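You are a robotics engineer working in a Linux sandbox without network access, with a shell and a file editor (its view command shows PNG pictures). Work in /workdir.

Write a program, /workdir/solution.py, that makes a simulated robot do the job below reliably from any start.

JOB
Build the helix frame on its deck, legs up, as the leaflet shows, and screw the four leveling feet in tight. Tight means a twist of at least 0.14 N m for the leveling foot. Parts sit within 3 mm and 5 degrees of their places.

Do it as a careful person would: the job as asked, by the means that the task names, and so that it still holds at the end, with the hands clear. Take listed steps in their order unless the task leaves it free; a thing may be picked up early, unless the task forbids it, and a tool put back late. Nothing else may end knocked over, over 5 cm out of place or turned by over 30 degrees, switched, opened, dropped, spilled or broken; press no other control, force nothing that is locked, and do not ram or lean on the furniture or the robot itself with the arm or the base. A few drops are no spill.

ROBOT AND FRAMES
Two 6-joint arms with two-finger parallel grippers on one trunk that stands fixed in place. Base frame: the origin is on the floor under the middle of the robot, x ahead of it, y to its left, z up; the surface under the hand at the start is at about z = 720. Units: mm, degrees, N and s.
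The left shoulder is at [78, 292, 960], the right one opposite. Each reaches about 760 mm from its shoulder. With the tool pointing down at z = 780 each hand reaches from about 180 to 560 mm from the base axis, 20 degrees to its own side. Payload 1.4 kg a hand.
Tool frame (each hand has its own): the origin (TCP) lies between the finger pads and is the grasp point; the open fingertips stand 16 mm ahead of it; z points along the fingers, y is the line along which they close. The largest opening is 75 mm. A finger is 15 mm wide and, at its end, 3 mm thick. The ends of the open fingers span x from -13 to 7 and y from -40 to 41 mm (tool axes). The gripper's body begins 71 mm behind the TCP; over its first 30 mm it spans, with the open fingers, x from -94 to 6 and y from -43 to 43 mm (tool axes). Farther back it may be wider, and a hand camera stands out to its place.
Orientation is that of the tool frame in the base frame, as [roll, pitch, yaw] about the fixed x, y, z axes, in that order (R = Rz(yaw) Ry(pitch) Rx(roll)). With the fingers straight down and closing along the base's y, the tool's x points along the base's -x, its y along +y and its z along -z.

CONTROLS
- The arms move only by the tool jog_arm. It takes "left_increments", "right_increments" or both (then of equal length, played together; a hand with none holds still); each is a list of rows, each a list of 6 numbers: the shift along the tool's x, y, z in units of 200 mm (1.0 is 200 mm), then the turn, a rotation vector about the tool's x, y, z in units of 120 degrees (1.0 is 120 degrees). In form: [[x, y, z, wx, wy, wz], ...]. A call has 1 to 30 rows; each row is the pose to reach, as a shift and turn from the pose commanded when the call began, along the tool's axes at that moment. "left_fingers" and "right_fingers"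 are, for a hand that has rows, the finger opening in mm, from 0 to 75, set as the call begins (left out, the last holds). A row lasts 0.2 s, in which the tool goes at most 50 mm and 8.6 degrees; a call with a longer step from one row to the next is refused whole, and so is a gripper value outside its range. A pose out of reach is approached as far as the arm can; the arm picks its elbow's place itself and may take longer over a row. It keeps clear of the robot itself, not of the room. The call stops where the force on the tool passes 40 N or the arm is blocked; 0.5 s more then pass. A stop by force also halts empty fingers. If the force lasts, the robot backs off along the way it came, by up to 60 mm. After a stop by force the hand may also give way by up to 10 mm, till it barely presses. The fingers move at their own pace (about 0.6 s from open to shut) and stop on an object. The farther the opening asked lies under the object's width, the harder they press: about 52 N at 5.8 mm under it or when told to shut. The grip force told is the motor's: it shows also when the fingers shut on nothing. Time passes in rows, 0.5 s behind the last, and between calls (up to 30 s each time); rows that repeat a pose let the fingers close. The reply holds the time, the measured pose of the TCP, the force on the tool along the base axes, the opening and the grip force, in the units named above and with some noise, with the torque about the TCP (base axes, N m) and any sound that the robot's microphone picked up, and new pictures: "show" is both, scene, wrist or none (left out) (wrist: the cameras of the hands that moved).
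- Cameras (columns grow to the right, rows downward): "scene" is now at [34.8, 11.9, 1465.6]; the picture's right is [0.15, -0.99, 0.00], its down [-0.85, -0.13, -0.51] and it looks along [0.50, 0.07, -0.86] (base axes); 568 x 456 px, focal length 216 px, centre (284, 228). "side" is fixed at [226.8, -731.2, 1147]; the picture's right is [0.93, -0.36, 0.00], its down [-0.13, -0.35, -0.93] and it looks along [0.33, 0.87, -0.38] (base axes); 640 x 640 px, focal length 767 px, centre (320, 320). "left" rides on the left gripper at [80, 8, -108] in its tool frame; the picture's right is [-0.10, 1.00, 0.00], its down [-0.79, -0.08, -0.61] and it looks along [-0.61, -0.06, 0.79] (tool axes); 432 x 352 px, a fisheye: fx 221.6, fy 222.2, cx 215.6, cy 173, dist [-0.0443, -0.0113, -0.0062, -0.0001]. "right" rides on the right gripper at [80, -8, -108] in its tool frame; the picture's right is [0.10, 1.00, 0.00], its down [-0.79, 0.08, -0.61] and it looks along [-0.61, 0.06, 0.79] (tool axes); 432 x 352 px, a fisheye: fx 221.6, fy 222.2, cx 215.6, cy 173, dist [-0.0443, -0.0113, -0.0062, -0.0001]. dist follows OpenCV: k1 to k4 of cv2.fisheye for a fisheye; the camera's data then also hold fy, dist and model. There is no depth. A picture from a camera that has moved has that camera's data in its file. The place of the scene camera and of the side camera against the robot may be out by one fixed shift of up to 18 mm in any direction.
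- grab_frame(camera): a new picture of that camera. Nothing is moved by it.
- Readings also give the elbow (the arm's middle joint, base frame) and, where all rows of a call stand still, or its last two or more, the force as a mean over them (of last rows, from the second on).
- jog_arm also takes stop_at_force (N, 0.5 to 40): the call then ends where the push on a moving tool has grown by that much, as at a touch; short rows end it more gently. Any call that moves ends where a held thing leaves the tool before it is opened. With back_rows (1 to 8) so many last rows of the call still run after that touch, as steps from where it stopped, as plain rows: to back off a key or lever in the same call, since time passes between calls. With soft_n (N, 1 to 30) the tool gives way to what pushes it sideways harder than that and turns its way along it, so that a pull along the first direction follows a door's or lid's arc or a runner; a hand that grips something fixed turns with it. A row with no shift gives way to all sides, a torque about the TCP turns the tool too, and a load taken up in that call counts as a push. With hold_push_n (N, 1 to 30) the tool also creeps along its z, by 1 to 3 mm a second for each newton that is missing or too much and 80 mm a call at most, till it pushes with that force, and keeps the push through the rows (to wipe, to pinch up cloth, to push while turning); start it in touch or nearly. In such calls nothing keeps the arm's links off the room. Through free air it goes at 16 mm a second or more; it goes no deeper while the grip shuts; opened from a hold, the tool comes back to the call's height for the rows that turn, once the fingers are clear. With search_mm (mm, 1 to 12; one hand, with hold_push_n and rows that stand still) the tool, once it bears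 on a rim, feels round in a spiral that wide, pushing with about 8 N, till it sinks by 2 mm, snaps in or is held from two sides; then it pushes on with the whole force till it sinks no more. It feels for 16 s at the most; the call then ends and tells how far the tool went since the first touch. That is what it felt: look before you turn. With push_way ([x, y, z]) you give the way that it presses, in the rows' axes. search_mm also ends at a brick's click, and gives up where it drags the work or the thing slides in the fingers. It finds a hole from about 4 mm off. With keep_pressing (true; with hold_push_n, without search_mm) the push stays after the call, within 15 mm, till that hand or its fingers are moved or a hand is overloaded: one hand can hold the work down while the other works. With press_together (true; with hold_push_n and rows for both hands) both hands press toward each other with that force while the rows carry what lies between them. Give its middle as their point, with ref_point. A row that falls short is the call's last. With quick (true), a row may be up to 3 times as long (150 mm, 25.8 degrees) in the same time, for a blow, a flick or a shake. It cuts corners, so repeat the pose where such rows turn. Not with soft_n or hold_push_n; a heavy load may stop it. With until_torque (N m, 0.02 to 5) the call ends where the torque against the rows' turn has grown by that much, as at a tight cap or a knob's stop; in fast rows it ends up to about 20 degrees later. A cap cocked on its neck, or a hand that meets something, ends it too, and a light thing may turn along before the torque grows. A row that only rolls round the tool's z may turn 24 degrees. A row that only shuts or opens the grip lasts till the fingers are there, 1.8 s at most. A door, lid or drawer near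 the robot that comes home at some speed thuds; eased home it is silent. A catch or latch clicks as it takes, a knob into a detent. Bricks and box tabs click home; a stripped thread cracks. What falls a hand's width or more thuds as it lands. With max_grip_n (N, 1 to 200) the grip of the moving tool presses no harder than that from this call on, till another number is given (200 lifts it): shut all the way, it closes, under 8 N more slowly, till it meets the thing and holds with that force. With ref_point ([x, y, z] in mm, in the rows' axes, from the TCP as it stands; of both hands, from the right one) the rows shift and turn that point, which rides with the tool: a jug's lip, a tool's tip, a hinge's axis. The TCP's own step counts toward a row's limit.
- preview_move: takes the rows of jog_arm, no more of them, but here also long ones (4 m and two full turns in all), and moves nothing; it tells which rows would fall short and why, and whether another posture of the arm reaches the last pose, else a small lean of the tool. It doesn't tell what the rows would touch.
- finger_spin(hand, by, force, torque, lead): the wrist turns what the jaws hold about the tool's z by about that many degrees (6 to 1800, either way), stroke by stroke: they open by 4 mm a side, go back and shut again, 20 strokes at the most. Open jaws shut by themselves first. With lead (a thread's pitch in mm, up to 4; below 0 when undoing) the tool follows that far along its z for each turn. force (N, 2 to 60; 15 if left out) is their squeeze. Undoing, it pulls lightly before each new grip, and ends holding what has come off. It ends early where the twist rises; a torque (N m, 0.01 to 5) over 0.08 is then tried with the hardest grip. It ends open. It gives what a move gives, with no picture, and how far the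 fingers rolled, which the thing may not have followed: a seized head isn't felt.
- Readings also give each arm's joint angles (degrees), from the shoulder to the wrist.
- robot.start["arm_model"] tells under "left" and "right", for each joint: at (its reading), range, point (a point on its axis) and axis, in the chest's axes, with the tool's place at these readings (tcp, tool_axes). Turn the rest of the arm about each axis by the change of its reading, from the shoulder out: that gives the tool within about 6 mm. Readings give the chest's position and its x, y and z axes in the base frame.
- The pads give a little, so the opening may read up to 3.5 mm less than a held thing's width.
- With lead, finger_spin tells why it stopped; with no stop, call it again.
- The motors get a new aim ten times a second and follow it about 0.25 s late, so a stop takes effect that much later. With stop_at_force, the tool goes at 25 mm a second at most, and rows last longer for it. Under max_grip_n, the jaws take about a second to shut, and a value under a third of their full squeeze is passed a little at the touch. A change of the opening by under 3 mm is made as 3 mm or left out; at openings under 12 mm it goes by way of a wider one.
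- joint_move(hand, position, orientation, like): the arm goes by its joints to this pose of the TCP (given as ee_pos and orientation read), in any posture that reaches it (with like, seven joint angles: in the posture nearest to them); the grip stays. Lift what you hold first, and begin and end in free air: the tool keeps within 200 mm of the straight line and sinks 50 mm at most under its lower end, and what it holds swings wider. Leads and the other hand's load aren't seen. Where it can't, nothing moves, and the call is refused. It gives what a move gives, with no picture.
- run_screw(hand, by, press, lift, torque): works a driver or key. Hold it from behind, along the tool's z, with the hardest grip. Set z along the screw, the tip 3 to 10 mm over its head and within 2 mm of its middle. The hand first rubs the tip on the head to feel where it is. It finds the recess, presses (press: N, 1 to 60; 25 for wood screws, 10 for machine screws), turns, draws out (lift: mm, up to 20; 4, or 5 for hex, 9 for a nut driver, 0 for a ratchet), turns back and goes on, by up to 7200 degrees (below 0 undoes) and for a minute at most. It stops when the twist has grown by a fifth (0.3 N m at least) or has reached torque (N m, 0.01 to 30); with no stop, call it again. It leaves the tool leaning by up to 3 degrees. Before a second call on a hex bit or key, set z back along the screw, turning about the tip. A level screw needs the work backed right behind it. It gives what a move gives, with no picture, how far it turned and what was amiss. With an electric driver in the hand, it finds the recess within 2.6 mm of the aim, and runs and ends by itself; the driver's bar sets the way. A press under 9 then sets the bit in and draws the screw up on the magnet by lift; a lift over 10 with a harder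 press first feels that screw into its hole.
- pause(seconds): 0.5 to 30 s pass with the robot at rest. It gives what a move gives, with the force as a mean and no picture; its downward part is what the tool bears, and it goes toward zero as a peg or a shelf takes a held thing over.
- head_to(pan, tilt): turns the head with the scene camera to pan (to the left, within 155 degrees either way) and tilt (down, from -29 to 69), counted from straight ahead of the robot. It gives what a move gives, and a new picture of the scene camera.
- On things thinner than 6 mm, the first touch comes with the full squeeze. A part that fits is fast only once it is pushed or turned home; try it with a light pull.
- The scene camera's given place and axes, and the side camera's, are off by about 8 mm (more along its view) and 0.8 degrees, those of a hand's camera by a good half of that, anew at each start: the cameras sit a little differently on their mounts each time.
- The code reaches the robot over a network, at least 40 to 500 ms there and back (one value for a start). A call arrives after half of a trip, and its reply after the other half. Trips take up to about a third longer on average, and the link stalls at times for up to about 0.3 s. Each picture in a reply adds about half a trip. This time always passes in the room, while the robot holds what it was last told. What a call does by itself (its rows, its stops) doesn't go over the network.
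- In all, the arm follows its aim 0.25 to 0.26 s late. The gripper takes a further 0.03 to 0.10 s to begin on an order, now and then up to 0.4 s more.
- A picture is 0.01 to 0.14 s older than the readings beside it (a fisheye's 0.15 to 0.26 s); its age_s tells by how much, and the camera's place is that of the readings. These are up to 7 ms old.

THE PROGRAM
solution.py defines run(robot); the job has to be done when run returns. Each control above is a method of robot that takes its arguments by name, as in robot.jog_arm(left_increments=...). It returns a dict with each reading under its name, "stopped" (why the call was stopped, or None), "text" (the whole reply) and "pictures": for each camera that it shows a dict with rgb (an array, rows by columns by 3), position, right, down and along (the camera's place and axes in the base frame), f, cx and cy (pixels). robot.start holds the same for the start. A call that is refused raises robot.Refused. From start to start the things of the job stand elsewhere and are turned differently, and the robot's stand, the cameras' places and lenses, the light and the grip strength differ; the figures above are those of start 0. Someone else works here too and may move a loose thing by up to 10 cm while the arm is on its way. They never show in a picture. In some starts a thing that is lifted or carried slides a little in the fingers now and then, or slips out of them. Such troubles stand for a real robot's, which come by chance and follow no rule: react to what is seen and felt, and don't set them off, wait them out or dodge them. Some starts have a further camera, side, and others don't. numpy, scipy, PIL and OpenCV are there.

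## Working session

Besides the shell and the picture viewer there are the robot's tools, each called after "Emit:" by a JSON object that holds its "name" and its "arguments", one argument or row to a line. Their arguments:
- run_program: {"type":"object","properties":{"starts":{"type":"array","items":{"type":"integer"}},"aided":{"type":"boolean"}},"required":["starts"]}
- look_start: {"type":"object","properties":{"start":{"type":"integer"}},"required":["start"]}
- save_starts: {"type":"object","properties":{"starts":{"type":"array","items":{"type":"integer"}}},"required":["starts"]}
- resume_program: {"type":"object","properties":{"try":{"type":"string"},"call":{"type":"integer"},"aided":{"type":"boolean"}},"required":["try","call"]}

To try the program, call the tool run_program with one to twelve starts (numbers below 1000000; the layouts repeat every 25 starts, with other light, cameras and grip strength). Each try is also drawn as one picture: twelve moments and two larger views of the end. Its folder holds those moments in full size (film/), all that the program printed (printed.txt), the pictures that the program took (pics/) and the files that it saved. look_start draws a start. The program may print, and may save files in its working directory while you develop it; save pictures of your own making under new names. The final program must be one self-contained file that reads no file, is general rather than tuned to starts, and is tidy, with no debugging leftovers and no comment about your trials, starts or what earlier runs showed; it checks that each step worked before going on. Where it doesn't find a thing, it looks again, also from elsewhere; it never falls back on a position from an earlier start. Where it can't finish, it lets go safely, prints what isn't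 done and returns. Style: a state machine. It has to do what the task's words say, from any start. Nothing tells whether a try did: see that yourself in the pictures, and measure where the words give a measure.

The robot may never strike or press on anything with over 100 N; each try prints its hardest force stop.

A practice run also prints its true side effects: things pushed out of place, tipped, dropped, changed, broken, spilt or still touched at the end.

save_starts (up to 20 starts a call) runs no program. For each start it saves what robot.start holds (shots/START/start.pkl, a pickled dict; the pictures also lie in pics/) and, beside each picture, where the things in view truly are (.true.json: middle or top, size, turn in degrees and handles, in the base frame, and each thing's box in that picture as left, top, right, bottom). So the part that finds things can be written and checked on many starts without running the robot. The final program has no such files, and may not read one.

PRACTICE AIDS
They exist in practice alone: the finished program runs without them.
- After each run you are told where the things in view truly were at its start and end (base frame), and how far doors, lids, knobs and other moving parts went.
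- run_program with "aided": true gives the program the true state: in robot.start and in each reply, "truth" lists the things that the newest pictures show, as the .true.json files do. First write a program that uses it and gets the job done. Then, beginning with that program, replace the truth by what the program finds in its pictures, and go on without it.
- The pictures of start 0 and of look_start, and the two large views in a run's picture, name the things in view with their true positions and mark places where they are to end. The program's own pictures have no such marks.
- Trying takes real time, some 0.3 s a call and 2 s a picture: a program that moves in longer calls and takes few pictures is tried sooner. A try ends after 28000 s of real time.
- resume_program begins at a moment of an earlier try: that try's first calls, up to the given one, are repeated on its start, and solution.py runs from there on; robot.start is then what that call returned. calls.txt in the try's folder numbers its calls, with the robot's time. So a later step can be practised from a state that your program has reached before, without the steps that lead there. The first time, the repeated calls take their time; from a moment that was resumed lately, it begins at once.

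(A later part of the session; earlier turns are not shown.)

```bash
cd /workdir/dev; cat src/62*.py src/63*.py src/65*.py
```

```text
# ---------------------------------------------------------------- obstacles

class Relief:
    """The height of whatever stands on each spot of the table."""

    LOW, CELL, SIZE = np.array([-100.0, -850.0]), 2.0, (550, 850)

    def __init__(self, blocks):
        self.heights = np.full(self.SIZE, TABLE, np.float32)
        self.widened = {0: self.heights}
        for block in sorted(blocks, key=lambda block: block[:, 2].max()):
            outline = np.rint((block[:, 1::-1] - self.LOW[::-1]) * 16 / self.CELL).astype(np.int32)
            cv2.fillConvexPoly(self.heights, cv2.convexHull(outline), float(block[:, 2].max()), shift=4)

    def above(self, points, margin=0):
        """How high each point is over the things under it, these being widened by margin."""
        if margin not in self.widened:
            disc = cv2.getStructuringElement(cv2.MORPH_ELLIPSE, (2 * round(abs(margin) / self.CELL) + 1,) * 2)
            self.widened[margin] = (cv2.dilate if margin > 0 else cv2.erode)(self.heights, disc)
        cell = np.clip(np.rint((points[..., :2] - self.LOW) / self.CELL), 0, np.array(self.SIZE) - 1).astype(int)
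        return points[..., 2] - self.widened[margin][cell[..., 0], cell[..., 1]]


def fences(deck, joist_rack):
    """Blocks that keep the hands off the robot's own plate and shoulders, the leaflet behind the deck and the wall."""
    back = carry(deck, DECK.blocks[0])[:, 0].max() + 28
    left = carry(joist_rack, JOIST_RACK.blocks[0])[:, 1].max() + 90
    boxes = [box((-100, 120), span(0, 820), (TABLE, 900)), box((-100, 1000), (max(left, 440), 850), (TABLE, 1500))]
    boxes += [box((-100, 120), span(y, 120), (TABLE, 1050)) for y in (-300, 300)]
    boxes += [box((back + 0.4 * h, 1000), span(deck[1, 3] - 30, 520), (TABLE, TABLE + h + 20)) for h in range(0, 280, 20)]
    return [corners(block) for block in boxes]
# ---------------------------------------------------------------- finding the feet

PAD_RADIUS = 11.2  # the raised disc on a foot's head
RIM_HIGH, RIM_LOW = 5.0, -5.0  # where the head's knurled wall ends
STABLE_TILTS = np.array([0, 48, 94, 180])  # on its stud, on stud and rim, on its rim, on its head
RIM = np.arange(28) * 2 * math.pi / 28


def lengthen(vectors):
    return vectors / (np.linalg.norm(vectors, axis=-1, keepdims=True) + 1e-9)


def spokes(axes, sight):
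    """Unit vectors all round each axis, the first one square to the line of sight."""
    side = lengthen(np.cross(axes, sight + 1e-3))
    return np.cos(RIM)[:, None] * side[:, None] + np.sin(RIM)[:, None] * np.cross(axes, side)[:, None]


def darkness(rgb):
    """High on dark grey, low on wood even in shadow; shadows add a constant."""
    red, blue = np.log(rgb[..., 0] + 6), np.log(rgb[..., 2] + 6)
    return -(red + 0.7 * (red - blue))


class Patch:
    """What a view shows round one point, as by a plain camera that looks straight at it."""

    CELL, HALF = 0.7, 70

    def __init__(self, view, point):
        self.point, self.range = point, norm(point - view.pose[:3, 3])
        self.axes = aligned(view.pose, unit(point - view.pose[:3, 3]))[:3, :3]
        steps = np.arange(-self.HALF, self.HALF + 1) * self.CELL
        pixels = view.pixels(point + steps[None, :, None] * self.axes[:, 0] + steps[:, None, None] * self.axes[:, 1])
        rgb, clear = view.sample(pixels), view.clear(pixels, view.open)
        self.dark = np.where(clear, darkness(rgb), np.nan)
        self.shine = np.where(clear, np.log(rgb[..., 2] + 6), np.nan)
        self.seen = clear[self.HALF - 22:self.HALF + 23, self.HALF - 22:self.HALF + 23].mean()
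        self.step = max(1.0, 1.1 * self.range / view.focal[0])

    def at(self, image, points):
        xy = points[..., :2] * (self.range / self.CELL / (self.range + points[..., 2:])) + self.HALF + 0.5
        cell = np.clip(xy, 0, 2 * self.HALF).astype(np.int32)
        return image[cell[..., 1], cell[..., 0]]

    def contrast(self, image, points, outward, most):
        outward = lengthen(outward * (1, 1, 0)) * self.step
        return np.nan_to_num(np.clip((self.at(image, points - outward) - self.at(image, points + outward)) / most, -0.4, 1))

    def score(self, centres, axes):
        """How well feet with these middles of the head and axes (stud to pad) match the picture."""
        centres, axes = (centres - self.point) @ self.axes, axes @ self.axes
        sight = lengthen(centres + (0, 0, self.range))
        facing = -(axes * sight).sum(1)
        round_ = spokes(axes, sight)
        toward = -(round_ * sight[:, None]).sum(2)
        end = np.where(toward * facing[:, None] > 0, -1, 1)
        rim = centres[:, None] + HEAD_RADIUS * round_ + np.where(end > 0, RIM_HIGH, RIM_LOW)[..., None] * axes[:, None]
        out = round_ * abs(facing)[:, None, None] + (end * abs(toward))[..., None] * axes[:, None] / (abs(facing) + 1e-3).clip(0.8)[:, None, None]
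        flanks = round_[:, [0, 0, 14, 14]]
        sides = centres[:, None] + HEAD_RADIUS * flanks + np.array([2, -4, 2, -4])[:, None] * axes[:, None]
        total = 0.85 * self.contrast(self.dark, rim, out, 0.4).mean(1) + 0.15 * self.contrast(self.dark, sides, flanks, 0.4).mean(1)
        pad = centres[:, None] + PAD_RADIUS * round_ + HEAD / 2 * axes[:, None]
        total += 0.4 * self.contrast(self.shine, pad, round_, 0.35).mean(1) * np.clip(facing * 3, 0, 1)
        depths = np.array([3.0, 6.5, 10.0])
        stud = centres[:, None] - (HEAD / 2 + depths)[:, None] * axes[:, None]
        shown = (facing[:, None] < 0) | (depths * np.sqrt(1 - facing[:, None] ** 2) > 14 * facing[:, None])
        beside = [self.at(self.shine, stud + sign * 7 * round_[:, :1]) for sign in (1, -1)]
        gleam = np.nan_to_num(np.clip((self.at(self.shine, stud) - np.maximum(*beside) - 0.1) / 0.5, -0.3, 1))
        return total + 0.45 * (gleam * shown).mean(1)


def resting(relief):
    """Sets feet of given places and axes down on what lies under them, and favours stable tilts."""
    rings = [(HEAD / 2, PAD_RADIUS), (RIM_HIGH, HEAD_RADIUS), (RIM_LOW - 1, HEAD_RADIUS), (-HEAD / 2 - STUD, STUD_RADIUS)]

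    def rest(centres, axes):
        round_ = spokes(axes, EX)[:, ::2]
        gaps = np.array([relief.above(centres[:, None] + z * axes[:, None] + r * round_, -2).min(1) for z, r in rings])
        in_hole = (axes[:, 2] > 0.98) & (relief.above(centres * (1, 1, 0)) < -TABLE - 20)
        tilts = np.degrees(np.arccos(axes[:, 2].clip(-1, 1)))
        stable = np.exp(-((tilts[:, None] - STABLE_TILTS) / 6) ** 2).max(1)
        return centres - np.where(in_hole, gaps[2], gaps.min(0))[:, None] * EZ, 0.1 * stable
    return rest


def fit_foot(views, centre, axes, spread, swing, adjust):
    """The likeliest pose of a foot near centre with an axis near one of axes, and its score.

    spread is a matrix that turns unit noise into errors of place, swing the error of the axis.
    """
    patches = [patch for patch in (Patch(view, centre) for view in views) if patch.seen > 0.3]
    if not patches:
        return None, 0.0
    rng = np.random.default_rng(0)
    centres, axes = np.tile(centre, (2400, 1)), np.resize(axes, (2400, 3))
    for scale, kept in ((1.0, 100), (0.4, 60), (0.25, 30), (0.15, 15), (0.08, 1)):
        noise = rng.normal(size=(2, len(axes), 3)) * scale * (np.arange(len(axes)) % 12 > 0)[:, None]
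        centres, axes = centres + noise[0] @ spread.T, lengthen(axes + noise[1] @ swing.T)
        centres, favour = adjust(centres, axes)
        scores = sum(patch.score(centres, axes) for patch in patches) / sum(patch.seen for patch in patches)
        best = np.argsort(-scores - favour)[:kept]
        centres, axes = np.repeat(centres[best], 12, 0), np.repeat(axes[best], 12, 0)
    return aligned(shift(*centres[0]), axes[0]), scores[best[0]]


def any_axes():
    """Axes that a foot at rest may have."""
    tilts = np.radians([*np.repeat(STABLE_TILTS, (2, 3, 3, 2)), 20, 70, 125, 155])
    return np.array([(math.sin(t) * math.cos(y), math.sin(t) * math.sin(y), math.cos(t)) for y in RIM for t in tilts])


def fit_lying_foot(views, relief, centre, spread):
    return fit_foot(views, centre, any_axes(), np.diag([spread, spread, 0]), 0.13 * np.eye(3), resting(relief))


def dark_spots(views, region, count):
    """Places near the table, within a mask on GRID, that look dark and about a foot wide."""
    total, weight = np.zeros(GRID.shape[:2]), np.zeros(GRID.shape[:2])
    for view in views:
        pixels = view.pixels(np.dstack([GRID, np.full(GRID.shape[:2], TABLE + 16)]))
        dark, clear = darkness(view.sample(pixels)), view.clear(pixels, view.open)
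        blob = cv2.morphologyEx(dark, cv2.MORPH_TOPHAT, cv2.getStructuringElement(cv2.MORPH_ELLIPSE, (13, 13)))
        total += cv2.GaussianBlur(np.minimum(blob, 0.8), (0, 0), 2.2) * clear
        weight += clear
    score = total / (weight + 0.3) * region
    peaks = np.argwhere((score == ndimage.maximum_filter(score, 7)) & (score > 0.1))
    return [np.r_[GRID[i, j], TABLE + 16] for i, j in sorted(peaks, key=lambda at: -score[tuple(at)])[:count]]


def near(pose, spread, swing):
    """Favours feet that are close to a pose."""
    def keep(centres, axes):
        off = ((centres - pose[:3, 3]) @ np.linalg.inv(spread).T) ** 2
        return centres, -0.012 * (off.sum(1) + ((axes - pose[:3, 2]) ** 2).sum(1) / math.radians(swing) ** 2)
    return keep
# ---------------------------------------------------------------- how each kind of part is held and where it goes

class Kind:
    """Grasps are tool poses in the part's frame, seats are poses of the part in the deck's frame."""

    def __init__(self, shape, grasps, seats, turns, lift):
        grasps = [g for g in grasps if not within(carry(g[0], BODY_POINTS), shape.boxes, 10).any()]
        self.shape, self.seats, self.lift = shape, seats, lift
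        self.grasps, self.costs, self.widths, self.openings = (np.array(column) for column in zip(*grasps))
        self.turns = np.array([turn(z=angle) for angle in np.arange(turns) * 360 / turns])


def joist_grasps(length):
    return [(down((x, 0, -10), yaw, tilt), 0.05 * max(abs(x) - 25, 0) + 0.08 * abs(tilt), JOIST_WIDTH, 28)
            for x in np.arange(20 - length / 2, length / 2 - 10, 10) for yaw in (0, 180) for tilt in range(-30, 41, 10)
            if length < 300 or min(abs(x - notch) for notch in CROSS_ROWS) > 14]


def leg_grasps():
    return [(down((0, 0, -22), yaw, tilt) @ shift(2, 0, -5), 0.06 * abs(tilt), LEG_WIDTH, 46)
            for yaw in range(0, 360, 90) for tilt in range(-45, 61, 15)]


def head_grasp(yaw, tilt, depth=5.0):
    """A grasp of a foot's head, with the fingertips this far beyond its middle."""
    return down((0, 0, 0), yaw, tilt) @ shift(1.5, 0, depth - 16)


def foot_grasps():
    yaws = range(0, 360, 15)
    heads = [(head_grasp(yaw, tilt), 0.07 * abs(tilt), 2 * HEAD_RADIUS, opening)
             for yaw in yaws for tilt in range(-90, 91, 15) for opening in (46, 39)]
    studs = [(down((0, 0, -HEAD / 2 - 7), yaw, 180 + tilt) @ shift(1, 0, -11.5 + 0.1 * abs(tilt)),
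              0.1 * abs(tilt), 2 * STUD_RADIUS, 26) for yaw in yaws for tilt in (-20, -10, 0, 10, 20)]
    return [(pose, cost + 4 * (opening == 39), width, opening) for pose, cost, width, opening in heads + studs]


KINDS = {
    "long joist": Kind(LONG_JOIST, joist_grasps(320), [shift(0, y, FRAME_TOP) for y in LONG_ROWS], 2, 68),
    "cross joist": Kind(CROSS_JOIST, joist_grasps(260), [planar(x, 0, FRAME_TOP, 90) for x in CROSS_ROWS], 2, 68),
    "leg": Kind(LEG, leg_grasps(), [shift(x, y, DECK_TOP + LEG_HEIGHT) for x, y in POCKETS], 4, 60),
    "foot": Kind(FOOT, foot_grasps(), [shift(x, y, DECK_TOP + LEG_HEIGHT + THREAD + HEAD / 2) for x, y in POCKETS], 24, 42),
}

# ---------------------------------------------------------------- planning

NEEDED, PLENTY = 6.0, 16.0  # room of a posture that will just do, and that leaves nothing to wish for
NEVER = -1000.0
STAND_OFF = 55.0  # how far a hand keeps back before it takes a part from the other


def other(hand):
    return HANDS[hand == "left"]


def hand_blocks(opening):
    """Boxes, in the tool's frame, that hold the gripper with its camera."""
    blocks = [box((-94, 6), span(0, 96), (-105, -68)), box((-80, -8), span(0, 72), (-260, -105)),
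              box((66, 110), span(0, 52), (-135, -95)), box((0, 70), span(0, 20), (-126, -106))]
    levels = np.unique(FINGER_POINTS[:, 2])
    for low, high in zip(levels, levels[1:]):
        layer = FINGER_POINTS[(FINGER_POINTS[:, 2] >= low) & (FINGER_POINTS[:, 2] <= high)]
        blocks += [box(layer[:, 0], side * (layer[:, 1] + opening / 2), (low, high)) for side in (1, -1)]
    return np.array(blocks)


class Route:
    """One way to bring a part nearer to its seat: who takes it and how, and where it goes."""

    def __init__(self, score, part, seat, hand=None, grasp=None, passed=False, stop=None):
        self.score, self.part, self.seat, self.hand, self.grasp, self.passed = score, part, seat, hand, grasp, passed
        self.stop = seat if stop is None else stop


class Planner:
    """Chooses hands, grasps and ways from what the world model holds."""

    def __init__(self, world):
        self.world, self.fences = world, []

    def relief(self, without=()):
        world = self.world
        return Relief([block for item in world.items if item not in without and item.parent not in HANDS and not item.lost
                       for block in carry(world.pose(item), item.shape.blocks)] + self.fences)

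    def ease(self, hand, tools, openings, relief, lift):
        """A score for working at each of these tool poses, having come straight down by lift."""
        room = np.minimum(self.world.room(hand, tools), self.world.room(hand, shift(z=lift) @ tools) + 3)
        openings, scores = np.broadcast_to(openings, room.shape), np.full(room.shape, NEVER)
        tips = hand_points(0)[:, 2] > -25
        for opening in np.unique(openings):
            tried = (room > NEEDED) & (openings == opening)
            if tried.any():
                points = carry_all(tools[tried], hand_points(opening))
                free = (relief.above(points[:, tips], 2).min(1) > 2) & (relief.above(points[:, ~tips], 6).min(1) > 7)
                snug = relief.above(points, 8).min(1) < 4
                scores[tried] = np.where(free, np.minimum(room[tried], PLENTY) - 1.5 * snug, NEVER)
        return scores

    def takes(self, hand, part, pose, relief):
        kind = KINDS[part.kind]
        return self.ease(hand, pose @ kind.grasps, kind.openings, relief, kind.lift)

    def puts(self, hand, part, seat, relief, grasps=None):
        """For each grasp, the score of seating the part, and the best of its like turns."""
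        kind = KINDS[part.kind]
        grasps = kind.grasps if grasps is None else grasps
        tools = (self.world.frame("deck") @ kind.seats[seat] @ kind.turns)[:, None] @ grasps
        scores = self.ease(hand, tools, np.median(kind.widths) + 14, relief, kind.lift)
        return scores.max(0), scores.argmax(0)

    def routes(self, parts, seats):
        """The best route for each of these like parts to each of these free seats."""
        kind, world = KINDS[parts[0].kind], self.world
        around = self.relief(parts)
        puts = {(hand, seat): self.puts(hand, parts[0], seat, around)[0] - kind.costs for hand in HANDS for seat in seats}
        legs_between = functools.lru_cache(None)(lambda hand, stop, seat: np.minimum(
            self.takes(hand, parts[0], world.frame("deck") @ kind.seats[stop], around) - kind.costs, puts[hand, seat]).max())
        found = {}
        for part in parts:
            relief = self.relief([part])
            for hand in HANDS:
                takes = self.takes(hand, part, world.pose(part), relief) - kind.costs
                direct = {seat: np.minimum(takes, puts[hand, seat]) + 0.01 * (takes + puts[hand, seat]) for seat in seats}
                for seat in seats:
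                    options = [found.get((part, seat), Route(NEVER, part, seat)),
                               Route(direct[seat].max(), part, seat, hand, direct[seat].argmax())]
                    if options[1].score < 5 and takes.max() > NEVER / 2:
                        if part.kind in ("leg", "foot"):
                            options += [Route(min(direct[stop].max(), legs_between(other(hand), stop, seat)) - 8, part, seat,
                                              hand, direct[stop].argmax(), stop=stop) for stop in seats if stop != seat]
                        score, grasp, _ = self.pair(kind, kind.grasps, kind.widths, takes, puts[other(hand), seat])
                        options.append(Route(score - 8, part, seat, hand, grasp, passed=True))
                    found[part, seat] = max(options, key=lambda route: route.score)
        return found

    def next_route(self, parts, seats):
        """Shares the seats out among the parts, and gives the hardest of the routes that can be gone."""
        found = self.routes(parts, seats)
        count = min(len(parts), len(seats))
        shares = [[found[pair] for pair in zip(some, order)]
                  for some in itertools.combinations(parts, count) for order in itertools.permutations(seats, count)]
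        best = max(shares, key=lambda routes: sum(max(route.score, -100) for route in routes))
        return min((route for route in best if route.score > NEVER / 2), key=lambda route: route.score, default=None)

    @staticmethod
    def pair(kind, grasps, widths, gives, gets):
        """The best giving and receiving grasps that leave each other alone, with their score."""
        givers, getters = (np.flatnonzero(scores > NEVER / 2) for scores in (gives, gets))
        scores = np.minimum.outer(gives[givers] + 4, gets[getters]) + 0.1 * np.add.outer(gives[givers], gets[getters])
        wrists = [carry_all(poses, BODY_POINTS[::4]) for poses in (grasps[givers], kind.grasps[getters])]
        apart = distance.cdist(*(w.reshape(-1, 3) for w in wrists)) if scores.size else np.zeros(0)
        count = len(BODY_POINTS[::4])
        scores[apart.reshape(len(givers), count, len(getters), count).min((1, 3)) < 75] = NEVER
        for at in np.argsort(-scores, axis=None)[:150]:
            i, j = np.unravel_index(at, scores.shape)
            if scores[i, j] < NEVER / 2:
                break
            giver, getter = givers[i], getters[j]
            points = carry(inv(grasps[giver]) @ kind.grasps[getter], hand_points(kind.openings[getter]))
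            tips = hand_points(0)[:, 2] > -5
            blocks = hand_blocks(widths[giver] + 8)
            if not within(points[tips], blocks, 1).any() and not within(points[~tips], blocks, 12).any():
                return scores[i, j], giver, getter
        return NEVER, None, None

    def stroke(self, foot):
        """The hand, tilt and yaws, in clockwise order, of the best stroke for turning a foot."""
        centre, relief = shift(*self.world.pose(foot)[:3, 3]), self.relief([foot])
        yaws, best = np.arange(360, -360, -5.0), (NEVER, None, 0, [])
        for hand, tilt in itertools.product(HANDS, (0, 12, 24, 36, 48)):
            tools = centre @ np.array([head_grasp(yaw, tilt, 2.0) for yaw in yaws[:72]])
            labels, count = ndimage.label(np.tile(self.ease(hand, tools, 48, relief, 30), 2) > NEEDED + 1)
            if count:
                run = yaws[labels == np.bincount(labels)[1:].argmax() + 1]
                best = max(best, (min(len(run) * 5, 200) - 2.0 * tilt, hand, tilt, run), key=lambda entry: entry[0])
        return best[1:]

    def meeting(self, part, giver, given, gotten):
        """A pose of the part in the air at which one hand can hold it by given and the other by gotten."""
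        rng, world, relief = np.random.default_rng(0), self.world, self.relief()
        turns = Rotation.random(6000, random_state=1).as_rotvec(degrees=True)
        turns[::2] *= (0.05, 0.05, 1.0)
        places = np.tile(np.eye(4), (len(turns), 1, 1))
        places[:, :3, :3] = Rotation.from_rotvec(turns, degrees=True).as_matrix()
        places[:, :3, 3] = rng.uniform((280, -70, 900), (460, 70, 1040), (len(turns), 3))
        places = places @ shift(*-(given[:3, 3] + gotten[:3, 3]) / 2)
        tools = {giver: places @ given, other(giver): places @ gotten}
        room = np.min([world.room(hand, tools[hand] @ shift(z=-back)) for hand in HANDS for back in (0, STAND_OFF)], 0)
        wrists = {hand: carry_all(tools[hand], np.array([(-44.0, 0, -190)]))[:, 0] for hand in HANDS}
        apart = wrists["left"][:, 1] - wrists["right"][:, 1]
        scores = np.minimum(room, 20) + 0.05 * np.minimum(apart, 330) - 3 * sum(t[:, 2, 2] for t in tools.values())
        for at in np.argsort(-np.where((room > NEEDED) & (apart > 120), scores, NEVER))[:100]:
            points = np.vstack([carry(places[at], part.shape.skin), *(carry(t[at], hand_points(50)) for t in tools.values())])
            if room[at] > NEEDED and relief.above(points, 20).min() > 25:
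                return places[at]
        return None

    def vantage(self, hand, point, far, yaw):
        """A tool pose from which the hand's camera has a clear view of a point, turned by about yaw."""
        away = point[:2] - self.world.chains[hand].base[:2]
        options = list(itertools.product((0, 30, 70), (0, -20, 20, -40, 40), range(-30, 61, 10)))
        tools = np.array([down(point, math.degrees(math.atan2(away[1], away[0])) + yaw + more, tilt)
                          @ shift(0.24 * (far + back) - 80, 0, 108 - 0.97 * (far + back))
                          for back, more, tilt in options])
        clear = self.relief().above(carry_all(tools, hand_points(75)), 16).min(1) > 25
        scores = np.minimum(self.world.room(hand, tools), 12) - abs(np.array(options)) @ (0.05, 0.04, 0.06)
        return tools[np.where(clear, scores, NEVER).argmax()]

    def way(self, hand, goal, opening):
        """Joint angles that lead to a tool pose over the things on the table and past the other arm."""
        world, relief, start = self.world, self.relief(), self.world.tool(hand)

        def outline(side, gape):
            held = world.held(side)
            return np.vstack([hand_points(gape), *([carry(held.pose, held.shape.skin)] if held else [])])

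        def raised(pose, level):
            inward = unit(np.r_[world.chains[hand].base[:2] - pose[:2, 3], 0])
            tries = np.array([shift(*(inward * step + EZ * (level - pose[2, 3]))) @ pose for step in range(0, 160, 20)])
            return tries[np.minimum(world.room(hand, tries), NEEDED).argmax()]

        joints = world.joints(other(hand))
        rival = cKDTree(np.vstack([carry(world.tool(other(hand)), outline(other(hand), world.openings[other(hand)])),
                                   np.linspace(joints[2], joints[3], 10)]))
        points, top, best = outline(hand, opening), max(start[2, 3], goal[2, 3]), (np.inf, None)
        detours = [[], *([raised(pose, top + rise) for pose in (start, goal)] for rise in (0, 35, 80, 130, 190))]
        detours += [[goal @ shift(z=-90)], [start @ shift(z=-90)]]
        for vias in detours:
            if all(world.room(hand, via) > 0 for via in vias):
                stops = [world.angles[hand]] + [world.readings(hand, pose) for pose in (*vias, goal)]
                path = np.vstack([np.linspace(a, b, 2 + int(abs(b - a).max() / 3.5)) for a, b in zip(stops, stops[1:])])
                swept = carry_all(np.array([world.tool(hand, angles) for angles in path]), points)
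                clear = np.minimum(relief.above(swept, 16).min(1), rival.query(swept[:, ::3])[0].min(1) - 25)
                cost = (np.clip(22 - clear, 0, 60) ** 2).sum() + len(path)
                best = min(best, (cost, stops[1:]), key=lambda entry: entry[0])
                if clear.min() > 22:
                    break
        return best[1]

    def pull(self, edge):
        """The shift that brings the deck nearer to the arms, yet well on the table and clear of other things."""
        world = self.world
        deck = world.frame("deck")
        rim = carry(deck, DECK.skin[DECK.skin[:, 2] == 0])
        others = cKDTree(np.vstack([carry(world.pose(item), item.shape.skin)[:, :2] for item in world.items
                                    if item.parent != "deck" and not item.lost]))
        most, best = deck[0, 3] - max(edge + 105, 345), (0.0, np.zeros(3))
        for length, side in itertools.product(np.arange(most, 15, -10), range(-40, 41, 10)):
            way = np.array([-length, side, 0.0])
            gaps = [others.query((rim + way * share)[:, :2])[0].min() for share in np.linspace(0, 1, 12)]
            if min(gaps) > min(gaps[0] - 2, 10):
                best = max(best, (length + 1.5 * min(min(gaps), 18) - 0.3 * abs(side), way), key=lambda entry: entry[0])
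        return best[1]
```

```bash
cd /workdir/dev; cat src/90*.py
```

```text
# ---------------------------------------------------------------- the job

PARKS = {"left": down((270, 310, 980)), "right": down((270, -390, 980))}
IN_BERTH = {"long joist": (3, 0.6, 0.3, 0.5, 0.1, 0.3), "cross joist": (3, 0.6, 0.3, 0.5, 0.1, 0.3),
            "leg": (1.5, 1.5, 0.3, 1, 1, 1.5)}
IN_SEAT = {"long joist": (1.5, 1.5, 2.5, 1, 1, 0.5), "cross joist": (1.5, 1.5, 2.5, 1, 1, 0.5),
           "leg": (1.5, 1.5, 2.5, 1, 1, 1.5)}
BEARINGS = {"long joist": [(-60, 0, -47), (60, 0, -47)], "cross joist": [(-105, 0, -40), (105, 0, -40)],
            "leg": [(0, 0, -LEG_HEIGHT)], "foot": [(0, 0, -HEAD / 2 - STUD)]}
TURNS = 1440.0  # degrees that a foot takes to run down its thread
SNUG, TIGHT = 0.17, 0.36  # N m as read, which includes the wrist's friction


def ledges(name, seat):
    """The heights over its seat at which a part may catch on its way down, with the offset that gets it past each."""
    outward = np.sign(KINDS[name].seats[seat][:3, 3]) * (1, 1, 0)
    if name == "long joist":
        return [(32, 3.5 * outward)] * bool(outward.any()) + [(7, 0 * outward)]
    if name == "cross joist":
        return [(40, 0.7 * outward), (32, 0.7 * outward), (20, 0 * outward)]
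    if name == "leg":
        return [(40, -2.5 * outward), (32, 1.0 * outward)]
    return [(7, 0 * outward)]


class Job:
    """A state machine: each state is a method that returns the next one."""

    def __init__(self, robot):
        self.robot, self.world = robot, World(robot.start)
        self.planner = Planner(self.world)
        self.arms = {hand: Arm(robot, self.world, hand) for hand in HANDS}
        self.route, self.edge, self.like = None, None, np.eye(4)
        self.feet_seen = False
        self.setbacks = collections.Counter()
        self.world.items = [
            Item("deck", DECK, "deck", np.eye(4)), Item("rack", JOIST_RACK, "joist rack", np.eye(4)),
            Item("rack", LEG_RACK, "leg rack", np.eye(4)), *(Item("leg", LEG, "leg rack", berth) for berth in LEG_BERTHS),
            *(Item(name, KINDS[name].shape, "joist rack", berth) for name, berth in JOIST_BERTHS)]

    def run(self):
        state = self.begin
        while state:
            try:
                state = state()
            except self.robot.Refused as refusal:
                state = self.again(f"a move was refused ({refusal})", self.recover)

    def again(self, trouble, state):
        """Notes a setback, and goes on with state unless there have been too many since the last success."""
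        print(trouble)
        self.setbacks["lately"] += 1
        return state if self.setbacks["lately"] <= 12 else self.give_up

    # ------------------------------------------------------------ helpers

    def parts(self, name):
        return [item for item in self.world.items if item.kind == name]

    def travel(self, hand, goal, opening=None, show=False):
        arm = self.arms[hand]
        stops = [stop + arm.droop for stop in self.planner.way(hand, goal, opening or arm.opening)]
        arm.play([*np.repeat(stops, 2, axis=0), stops[-1]], fingers=opening, show=show)
        if not arm.sure or abs(arm.aim - arm.angles).max() > 2.5:
            arm.jump(stops[-1])

    def park(self, hand):
        if norm(gap(self.arms[hand].tool, PARKS[hand])[:3]) > 50:
            self.travel(hand, PARKS[hand])

    def view(self, camera):
        pictures = (self.arms[camera].reply.pop("pictures", None) if camera in HANDS else None) or {}
        return self.world.view({"pictures": pictures} if camera in pictures else self.robot.grab_frame(camera=camera), camera)

    def look(self, hand, free=None, wide=False, scene=False):
        free = {item: np.array(sigma, float) for item, sigma in (free or {}).items()}
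        return self.world.observe([self.view(camera) for camera in [hand] + ["scene"] * scene], free, wide)

    def look_from(self, hand, point, far, yaw, free=None, wide=False):
        self.travel(hand, self.planner.vantage(hand, point, far, yaw), None if self.world.held(hand) else 75, True)
        return self.look(hand, free, wide)

    def move_foot(self, foot, pose):
        """Gives a foot a new place and axis; how it is turned about the axis is kept."""
        foot.pose = inv(self.world.frame(foot.parent)) @ rigid(aligned(self.world.pose(foot), pose[:3, 2])[:3, :3], pose[:3, 3])

    def refit_foot(self, foot, views, shifts, swing):
        """Fits a foot near where it is thought to be; shifts and swing are its errors in its parent's frame."""
        pose, axes = self.world.pose(foot), self.world.frame(foot.parent)[:3, :3]
        found, score = fit_foot(views, pose[:3, 3], pose[:3, 2], axes * shifts, axes * np.radians(swing),
                                near(pose, axes * shifts, max(swing)))
        if score > 0.7:
            self.move_foot(foot, found)
        return score > 0.7

    def sight(self, hand, part, wide=False):
        """Looks at a part that is to be taken, and tells whether it is still there."""
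        if part.kind != "foot":
            fit = self.look(hand, {part: (IN_BERTH if part.seat is None else IN_SEAT)[part.kind]}, wide)
            return fit.sound and fit.share[part] > 0.45
        fit = self.look(hand, wide=wide)
        if part.seat is not None:
            return self.refit_foot(part, fit.views, (2, 2, 2), (2, 2, 2))
        part.views = part.views[-2:] + fit.views
        relief, centre = self.planner.relief([part]), self.world.pose(part)[:3, 3]
        if fit_lying_foot(fit.views, relief, centre, 3)[1] < 0.7:
            return False
        self.move_foot(part, fit_lying_foot(part.views, relief, centre, 3)[0])
        return True

    def clasp(self, hand, part, grasp):
        """Shuts the fingers on a part, and tells whether they hold it."""
        arm, kind = self.arms[hand], KINDS[part.kind]
        arm.grip(0, max_grip_n=45 if part.kind == "foot" else 200)
        if not -3.5 < arm.opening - kind.widths[grasp] < 2.5:
            return False
        self.world.attach(part, hand)
        off = inv(kind.grasps[grasp]) @ inv(part.pose)
        part.pose = inv(kind.grasps[grasp] @ twist(np.r_[off[:3, 3], rotvec(off[:3, :3])] * (1, 0, 1, 0, 1, 0)))
        part.seat, part.width = None, arm.opening
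        return True

    def holds(self, part):
        return abs(self.arms[part.parent].opening - part.width) < 3

    def check_hold(self, part, slack):
        """Measures how a part lies in the fingers, in which it may have slid by about slack mm."""
        hand = part.parent
        if part.kind == "foot":
            leg = self.leg_in(self.route.stop)
            fit = self.look(hand, {leg: IN_BERTH["leg"]})
            self.refit_foot(part, fit.views, (slack / 3, 0.2, slack / 3), (slack / 2, 0.3, slack / 2))
            return fit.sound
        across = abs(part.pose[1, :3])
        sigma = np.r_[0.1 + slack * (1 - across), 0.1 + 0.6 * slack * across]
        return self.look(hand, {part: sigma}, slack > 3, slack > 3).sound

    def leg_in(self, seat):
        return next(leg for leg in self.parts("leg") if leg.seat == seat)

    def seat_pose(self, part, seat):
        """Where a part is to be, in the deck's frame."""
        pose = KINDS[part.kind].seats[seat] @ self.like
        if part.kind == "foot":
            pose[:2, 3] = self.leg_in(seat).pose[:2, 3]
        return pose

    def misfit(self, part, seat):
        """How far the points on which a part bears are from their places, along the deck's axes."""
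        pose = inv(self.world.frame("deck")) @ self.world.pose(part)
        return carry(pose, BEARINGS[part.kind]) - carry(self.seat_pose(part, seat), BEARINGS[part.kind])

    # ------------------------------------------------------------ finding things

    def begin(self):
        for hand, arm in self.arms.items():
            arm.jump(self.world.readings(hand, PARKS[hand]))
        return self.survey

    def survey(self):
        """Finds the deck and both racks, first from the head and then from each hand."""
        world = self.world
        for hand in HANDS:
            self.park(hand)
        view = self.view("scene")
        for base in BASES:
            pose, score = locate(view, base, [item for item in world.items if item.parent == base and not item.lost])
            print(base, score)
            if score < 0.3:
                return self.again(f"the {base} is not in sight", self.turn_head)
            if base == "deck" and abs(wrap(yaw_of(pose) - yaw_of(world.frame(base)))) > 90:
                pose = pose @ turn(z=180)
            world.place(base, pose, (14, 14, 2))
        world.observe([view])
        if self.edge is None:
            self.edge = table_edge(view, world.frame("deck"))
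            self.planner.fences = fences(world.frame("deck"), world.frame("joist rack"))
        for hand, base, offset, yaw in (("left", "deck", (-40, 110, 20), 0), ("left", "joist rack", (-40, -60, 40), 0),
                                        ("right", "deck", (-40, -130, 20), 0)):
            if not self.look_from(hand, world.frame(base)[:3, 3] + offset, 300, yaw, wide=True).sound:
                return self.again(f"the {hand} hand doesn't see the {base} where the head does", self.turn_head)
            if base == "joist rack":
                self.park(hand)
        self.feet_seen = False
        return self.find_feet

    def turn_head(self):
        pan, tilt = self.robot.start["head pan, tilt"]
        side = (-1) ** self.setbacks["lately"]
        self.world.read(self.robot.head_to(pan=pan + 12 * side, tilt=min(tilt + 5 * side, 68)))
        return self.survey

    def find_feet(self):
        """Looks over the leg rack and round it for the feet that are not yet in their legs."""
        world = self.world
        world.items = [item for item in world.items if item.kind != "foot" or item.seat is not None]
        self.park("left")
        views = [self.look_from("right", carry(world.frame("leg rack"), (x, y, 15)), 270, yaw, wide=True).views[0]
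                 for x, y, yaw in ((-80, 50, 25), (70, 70, 20), (60, 20, -25), (-70, 30, -25))]
        spots = carry(inv(world.frame("leg rack")), np.dstack([GRID, np.full(GRID.shape[:2], TABLE)]))
        relief = self.planner.relief()
        found = [fit_lying_foot(views, relief, spot, 5)
                 for spot in dark_spots(views, (abs(spots[..., :2] - (0, 30)) < (240, 200)).all(-1), 14)]
        for pose, score in sorted(found, key=lambda entry: -entry[1]):
            if score > 0.75 and len(self.parts("foot")) < 4 and all(
                    norm(gap(pose, world.pose(foot))[:3]) > 22 for foot in self.parts("foot")):
                world.items.append(Item("foot", FOOT, "leg rack", inv(world.frame("leg rack")) @ pose))
                world.items[-1].views = views
        self.feet_seen = all(leg.done for leg in self.parts("leg"))
        return self.choose if any(item.done for item in world.items) else self.draw_deck

    # ------------------------------------------------------------ building

    def draw_deck(self):
        """Pulls the deck by one of its brackets to where the arms reach all of it."""
        world, planner = self.world, self.planner
        way, relief = planner.pull(self.edge), planner.relief()
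        if norm(way) < 25:
            return self.choose
        grasps = np.array([down((i * x, j * y, 38), yaw + flip, tilt) for i in (1, -1) for j in (1, -1)
                           for x, y, yaw in ((101, 86, 90), (116, 71, 0)) for flip in (0, 180) for tilt in range(-20, 41, 10)])
        tools = world.frame("deck") @ grasps
        scores = {hand: np.minimum(planner.ease(hand, tools, 28, relief, 50), world.room(hand, shift(*way) @ tools))
                  - 0.02 * tools[:, 0, 3] + 8 * -tools[:, 2, 2] for hand in HANDS}
        hand = max(HANDS, key=lambda side: scores[side].max())
        arm, grasp = self.arms[hand], grasps[scores[hand].argmax()]
        self.park(other(hand))
        self.travel(hand, shift(z=50) @ world.frame("deck") @ grasp, 28, True)
        if not self.look(hand, wide=True).sound:
            return self.again("the deck is not where it was", self.survey)
        arm.settle(world.frame("deck") @ grasp)
        arm.grip(0, max_grip_n=200)
        if abs(arm.opening - JOIST_WIDTH) < 3:
            start, hold = arm.tool, inv(arm.tool) @ world.frame("deck")
            lever = (start[:3, 3] - world.frame("deck")[:3, 3])[1]
            goal = nudge(start, np.r_[way + 12 * unit(way), 0, 0, -0.022 * lever])
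            arm.play(arm.shaken(arm.line(goal, 5), 1.0))
            arm.relax()
            world.place("deck", arm.tool @ hold, (5, 5, 1.5))
        arm.grip(28)
        arm.slide(shift(z=70) @ arm.tool, show=True)
        if not self.look(hand, wide=True).sound:
            return self.again("the deck is not where it was pulled to", self.survey)
        if norm(planner.pull(self.edge)) > 35:
            self.setbacks["pulls"] += 1
            return self.draw_deck if self.setbacks["pulls"] < 3 else self.choose
        return self.choose

    def choose(self):
        """Picks the next part, in the leaflet's order, and plans its route."""
        for name, kind in KINDS.items():
            seats = [seat for seat in range(len(kind.seats)) if not any(p.done and p.seat == seat for p in self.parts(name))]
            if seats:
                break
        else:
            return self.finish
        if name == "foot" and not self.feet_seen:
            return self.find_feet
        parts = [part for part in self.parts(name) if not part.done and not part.lost]
        if self.route and self.route.part in parts and self.route.part.seat not in (None, self.route.seat):
            parts, seats = [self.route.part], [self.route.seat]
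        self.route = self.planner.next_route(parts, seats) if parts else None
        if self.route is None:
            self.feet_seen = False
            return self.again(f"no {name} can be taken", self.survey)
        return self.take

    def take(self):
        world, route = self.world, self.route
        hand, part, kind = route.hand, route.part, KINDS[route.part.kind]
        arm, planned = self.arms[hand], world.pose(part) @ kind.grasps[route.grasp]

        def goal():
            return world.pose(part) @ kind.grasps[route.grasp]

        self.park(other(hand))
        self.travel(hand, shift(z=kind.lift) @ planned, kind.openings[route.grasp], True)
        if not self.sight(hand, part):
            return self.again(f"the {part.kind} is not where it was", self.survey)
        if max(map(norm, gap(planned, goal()).reshape(2, 3))) > 9:
            return self.choose
        arm.settle(goal(), show=True)
        if part.kind == "foot":
            self.look(hand)
        else:
            self.sight(hand, part)
        if norm(gap(arm.tool, goal())[:3]) > 1.8:
            arm.settle(goal())
        if norm(gap(arm.tool, goal())[:3]) > 4.5 or not self.clasp(hand, part, route.grasp):
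            arm.grip(kind.openings[route.grasp])
            arm.slide(shift(z=kind.lift) @ arm.tool)
            return self.again(f"the fingers missed the {part.kind}", self.choose)
        arm.slide(shift(z=kind.lift) @ arm.tool, 6)
        return self.hand_over if route.passed else self.bring

    def hand_over(self):
        world, route, part = self.world, self.route, self.route.part
        kind, giver = KINDS[part.kind], part.parent
        taker = other(giver)
        arm, given = self.arms[taker], inv(part.pose)
        gets = self.planner.puts(taker, part, route.stop, self.planner.relief())[0] - kind.costs
        _, _, grasp = self.planner.pair(kind, given[None], [part.width], np.zeros(1), gets)
        place = None if grasp is None else self.planner.meeting(part, giver, given, kind.grasps[grasp])
        if place is None:
            return self.again(f"the {part.kind} can't be handed over", self.give_up)
        self.travel(giver, place @ given)
        self.arms[giver].settle(place @ given)
        if not self.holds(part):
            return self.dropped

        def goal(back):
            return world.pose(part) @ kind.grasps[grasp] @ shift(z=-back)

        opening = kind.openings[grasp] + 10
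        self.travel(taker, goal(STAND_OFF), opening, True)
        for back, slack in ((32 if part.kind != "foot" else 16, 7), (0, 2)):
            if part.kind == "foot":
                seen = self.refit_foot(part, [self.view(taker)], [slack] * 3, [slack] * 3)
            else:
                fit = self.look(taker, {part: np.array([1, 1, 1, 0.3, 0.3, 0.3]) * slack}, slack > 3, slack > 3)
                seen = fit.share[part] > 0.45
            if not seen:
                self.park(taker)
                return self.again(f"the other hand doesn't see the {part.kind}", self.hand_over)
            arm.settle(goal(back), show=back > 0)
        if not self.clasp(taker, part, grasp):
            arm.grip(opening)
            arm.slide(goal(STAND_OFF))
            self.park(taker)
            return self.again(f"the other hand missed the {part.kind}", self.hand_over)
        self.arms[giver].grip(self.arms[giver].opening + 18)
        self.arms[giver].slide(self.arms[giver].tool @ shift(z=-STAND_OFF))
        self.park(giver)
        return self.bring

    def bring(self):
        """Carries the part to just over its seat, and measures how it lies in the fingers."""
        world, route, part = self.world, self.route, self.route.part
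        hand, kind = part.parent, KINDS[part.kind]
        if not self.holds(part):
            return self.dropped
        score, like = self.planner.puts(hand, part, route.stop, self.planner.relief(), inv(part.pose)[None])
        if score[0] < NEVER / 2:
            return self.again(f"the {part.kind} can't be seated as it lies in the fingers", self.hand_over)
        self.like, before = kind.turns[like[0]], part.pose
        self.travel(hand, shift(z=kind.lift) @ world.frame("deck") @ self.seat_pose(part, route.stop) @ inv(part.pose), show=True)
        if not self.holds(part):
            return self.dropped
        if not self.check_hold(part, 6):
            return self.again("the deck is not where it was", self.survey)
        if max(map(norm, gap(before, part.pose).reshape(2, 3))) > 6:
            return self.again(f"the {part.kind} has slid in the fingers", self.bring)
        return self.seat

    def seat(self):
        """Lowers the part, feeling its way past each ledge on which it may catch."""
        world, part, seat = self.world, self.route.part, self.route.stop
        arm, kind, steps = self.arms[part.parent], KINDS[part.kind], ledges(part.kind, seat)

        def tool(offset, height, yaw=0.0):
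            return world.frame("deck") @ shift(*offset + height * EZ) @ self.seat_pose(part, seat) @ turn(z=yaw) @ inv(part.pose)

        def height():
            return self.misfit(part, seat)[:, 2].max()

        def shake(poses):
            poses = poses + poses[-1:] * (len(poses) % 2)
            arm.play(arm.shaken(poses + poses[-1:], [1.6] * len(poses) + [0]))

        arm.settle(tool(steps[0][1], steps[0][0] + 10), show=True)
        self.check_hold(part, 1)
        for level, offset in steps:
            if height() > level + 12:
                arm.settle(tool(offset, level + 9), show=True)
                self.look(arm.hand)
            top = min(height(), level + 5)
            if top > level - 4.3:
                shake([tool(offset, h) for h in np.arange(top, level - 8.1, -1.1)])
            for wide in (1.0, 1.5):
                if height() > level - 4.3:
                    turns = zip(np.linspace(2, 5, 23) * wide, np.arange(23) * 0.8 + 2 * wide)
                    shake([tool(offset + radius * np.array([math.cos(a), math.sin(a), 0]), level - 3.5, (wide - 0.5) * math.sin(2.3 * a))
                           for radius, a in turns] + [tool(offset, h) for h in np.linspace(level - 4, level - 8, 5)])
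            if height() > level - 4.3:
                break
        else:
            shake(arm.line(tool(np.zeros(3), -7), 2.5))
        world.loosen("deck", (1.5, 1.5, 0.4))
        self.look(arm.hand)
        if height() < 2.5 and self.holds(part):
            return self.let_go
        arm.slide(shift(z=kind.lift - height()) @ arm.tool, 4)
        return self.again(f"the {part.kind} didn't go home", self.bring)

    def let_go(self):
        """Opens the fingers, draws back and checks that the part stands in its seat."""
        world, route, part = self.world, self.route, self.route.part
        arm, kind = self.arms[part.parent], KINDS[part.kind]
        arm.relax()
        arm.grip(part.width + 16)
        part.parent, part.pose, part.seat = "deck", self.seat_pose(part, route.stop), route.stop
        arm.slide(shift(z=kind.lift) @ arm.tool, show=True)
        world.loosen("deck", (1, 1, 0.3))
        if not self.sight(arm.hand, part):
            return self.again(f"the {part.kind} isn't seen in its seat", self.survey)
        if abs(self.misfit(part, route.stop)).max() > 3.5:
            return self.again(f"the {part.kind} isn't home", self.choose)
        if part.kind != "leg":
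            part.pose = self.seat_pose(part, route.stop)
        if route.stop != route.seat:
            return self.choose
        return self.screw if part.kind == "foot" else self.tick

    def tick(self):
        self.route.part.done, self.setbacks["lately"] = True, 0
        print(f"{self.route.part.kind} {self.route.seat + 1} is in place")
        return self.choose

    def screw(self):
        """Turns a foot down with a light grip that slips when it is snug, then tightens it with a hard one."""
        world, foot = self.world, self.route.part
        leg, (hand, tilt, yaws) = self.leg_in(foot.seat), self.planner.stroke(foot)
        arm, turned, snug = self.arms[hand], 0.0, False

        def tool(yaw, rise=0.0):
            height = HEAD / 2 + THREAD * max(0.0, 1 - turned / TURNS) + 0.085 * tilt + rise
            return shift(*world.pose(leg)[:3, 3] + height * EZ) @ head_grasp(yaw, tilt, 2.5)

        def sweep(first, last, rise):
            return arm.led([tool(yaw, rise) for yaw in np.linspace(first, last, 3 + int(abs(last - first) / 16))])[1:]

        def torque():
            return arm.torque(world.pose(leg)[:3, 3])

        self.park(other(hand))
        yaw = yaws[0]
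        self.travel(hand, tool(yaw, 40), 50, True)
        self.look(hand, {leg: IN_BERTH["leg"]})
        arm.settle(tool(yaw, 6))
        while turned < 2 * TURNS:
            start = yaws[len(yaws) // 3] if snug else yaws[0]
            arm.play(sweep(yaw, start, 3) + arm.shaken([tool(start)] * 9, [*np.linspace(1.5, 0.6, 8), 0]), show=True, quick=True)
            world.loosen("deck", (1, 1, 0.3))
            self.look(hand, {leg: np.array(IN_BERTH["leg"]) / 2})
            if norm(gap(arm.tool, tool(start))[:3]) > 2.2:
                arm.settle(tool(start))
            arm.grip(0, max_grip_n=55 if snug else 15)
            if abs(arm.opening - 2 * HEAD_RADIUS + 1) > 3:
                break
            held = 0
            for yaw in np.arange(start - 2.5, max(start - 45, yaws[-1]), -2.5) if snug else ():
                arm.play(arm.aims([tool(yaw, -2)]))
                held = held + 1 + (torque() > 1.4 * TIGHT) if torque() > TIGHT else 0
                if held > 1:
                    break
            for first, yaw in () if snug else ((start, yaws[len(yaws) // 2]), (yaws[len(yaws) // 2], yaws[-1])):
                arm.play(sweep(first, yaw, -2), quick=True)
                if torque() > SNUG + 0.003 * tilt:
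                    break
            turned, snug = turned + start - yaw, not snug and torque() > SNUG + 0.003 * tilt
            arm.play(arm.shaken([shift(z=1.5) @ arm.tool] * 3, [1, 1, 0]), fingers=50)
            if held > 1:
                arm.slide(shift(z=45) @ arm.tool, show=True)
                foot.pose = shift(z=-THREAD) @ self.seat_pose(foot, foot.seat)
                self.sight(hand, foot)
                if self.misfit(foot, foot.seat)[0, 2] < 2.8 - THREAD:
                    return self.tick
                return self.again("the foot is stiff, but not down", self.screw)
        arm.grip(50)
        arm.slide(shift(z=45) @ arm.tool)
        return self.again("the foot didn't tighten", self.choose)

    # ------------------------------------------------------------ mishaps and the end

    def dropped(self):
        part = self.route.part
        self.world.attach(part, "deck")
        part.lost = True
        return self.again(f"the {part.kind} has slipped out of the fingers", self.give_up)

    def recover(self):
        return self.give_up

    def give_up(self):
        return self.finish

    def finish(self):
        for hand in HANDS:
            self.park(hand)
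        missing = {name: len(kind.seats) - sum(part.done for part in self.parts(name)) for name, kind in KINDS.items()}
        undone = ", ".join(f"{count} x {name}" for name, count in missing.items() if count)
        print(f"not done: {undone}" if undone else "the frame is built and its feet are tight")


def run(robot):
    Job(robot).run()
```

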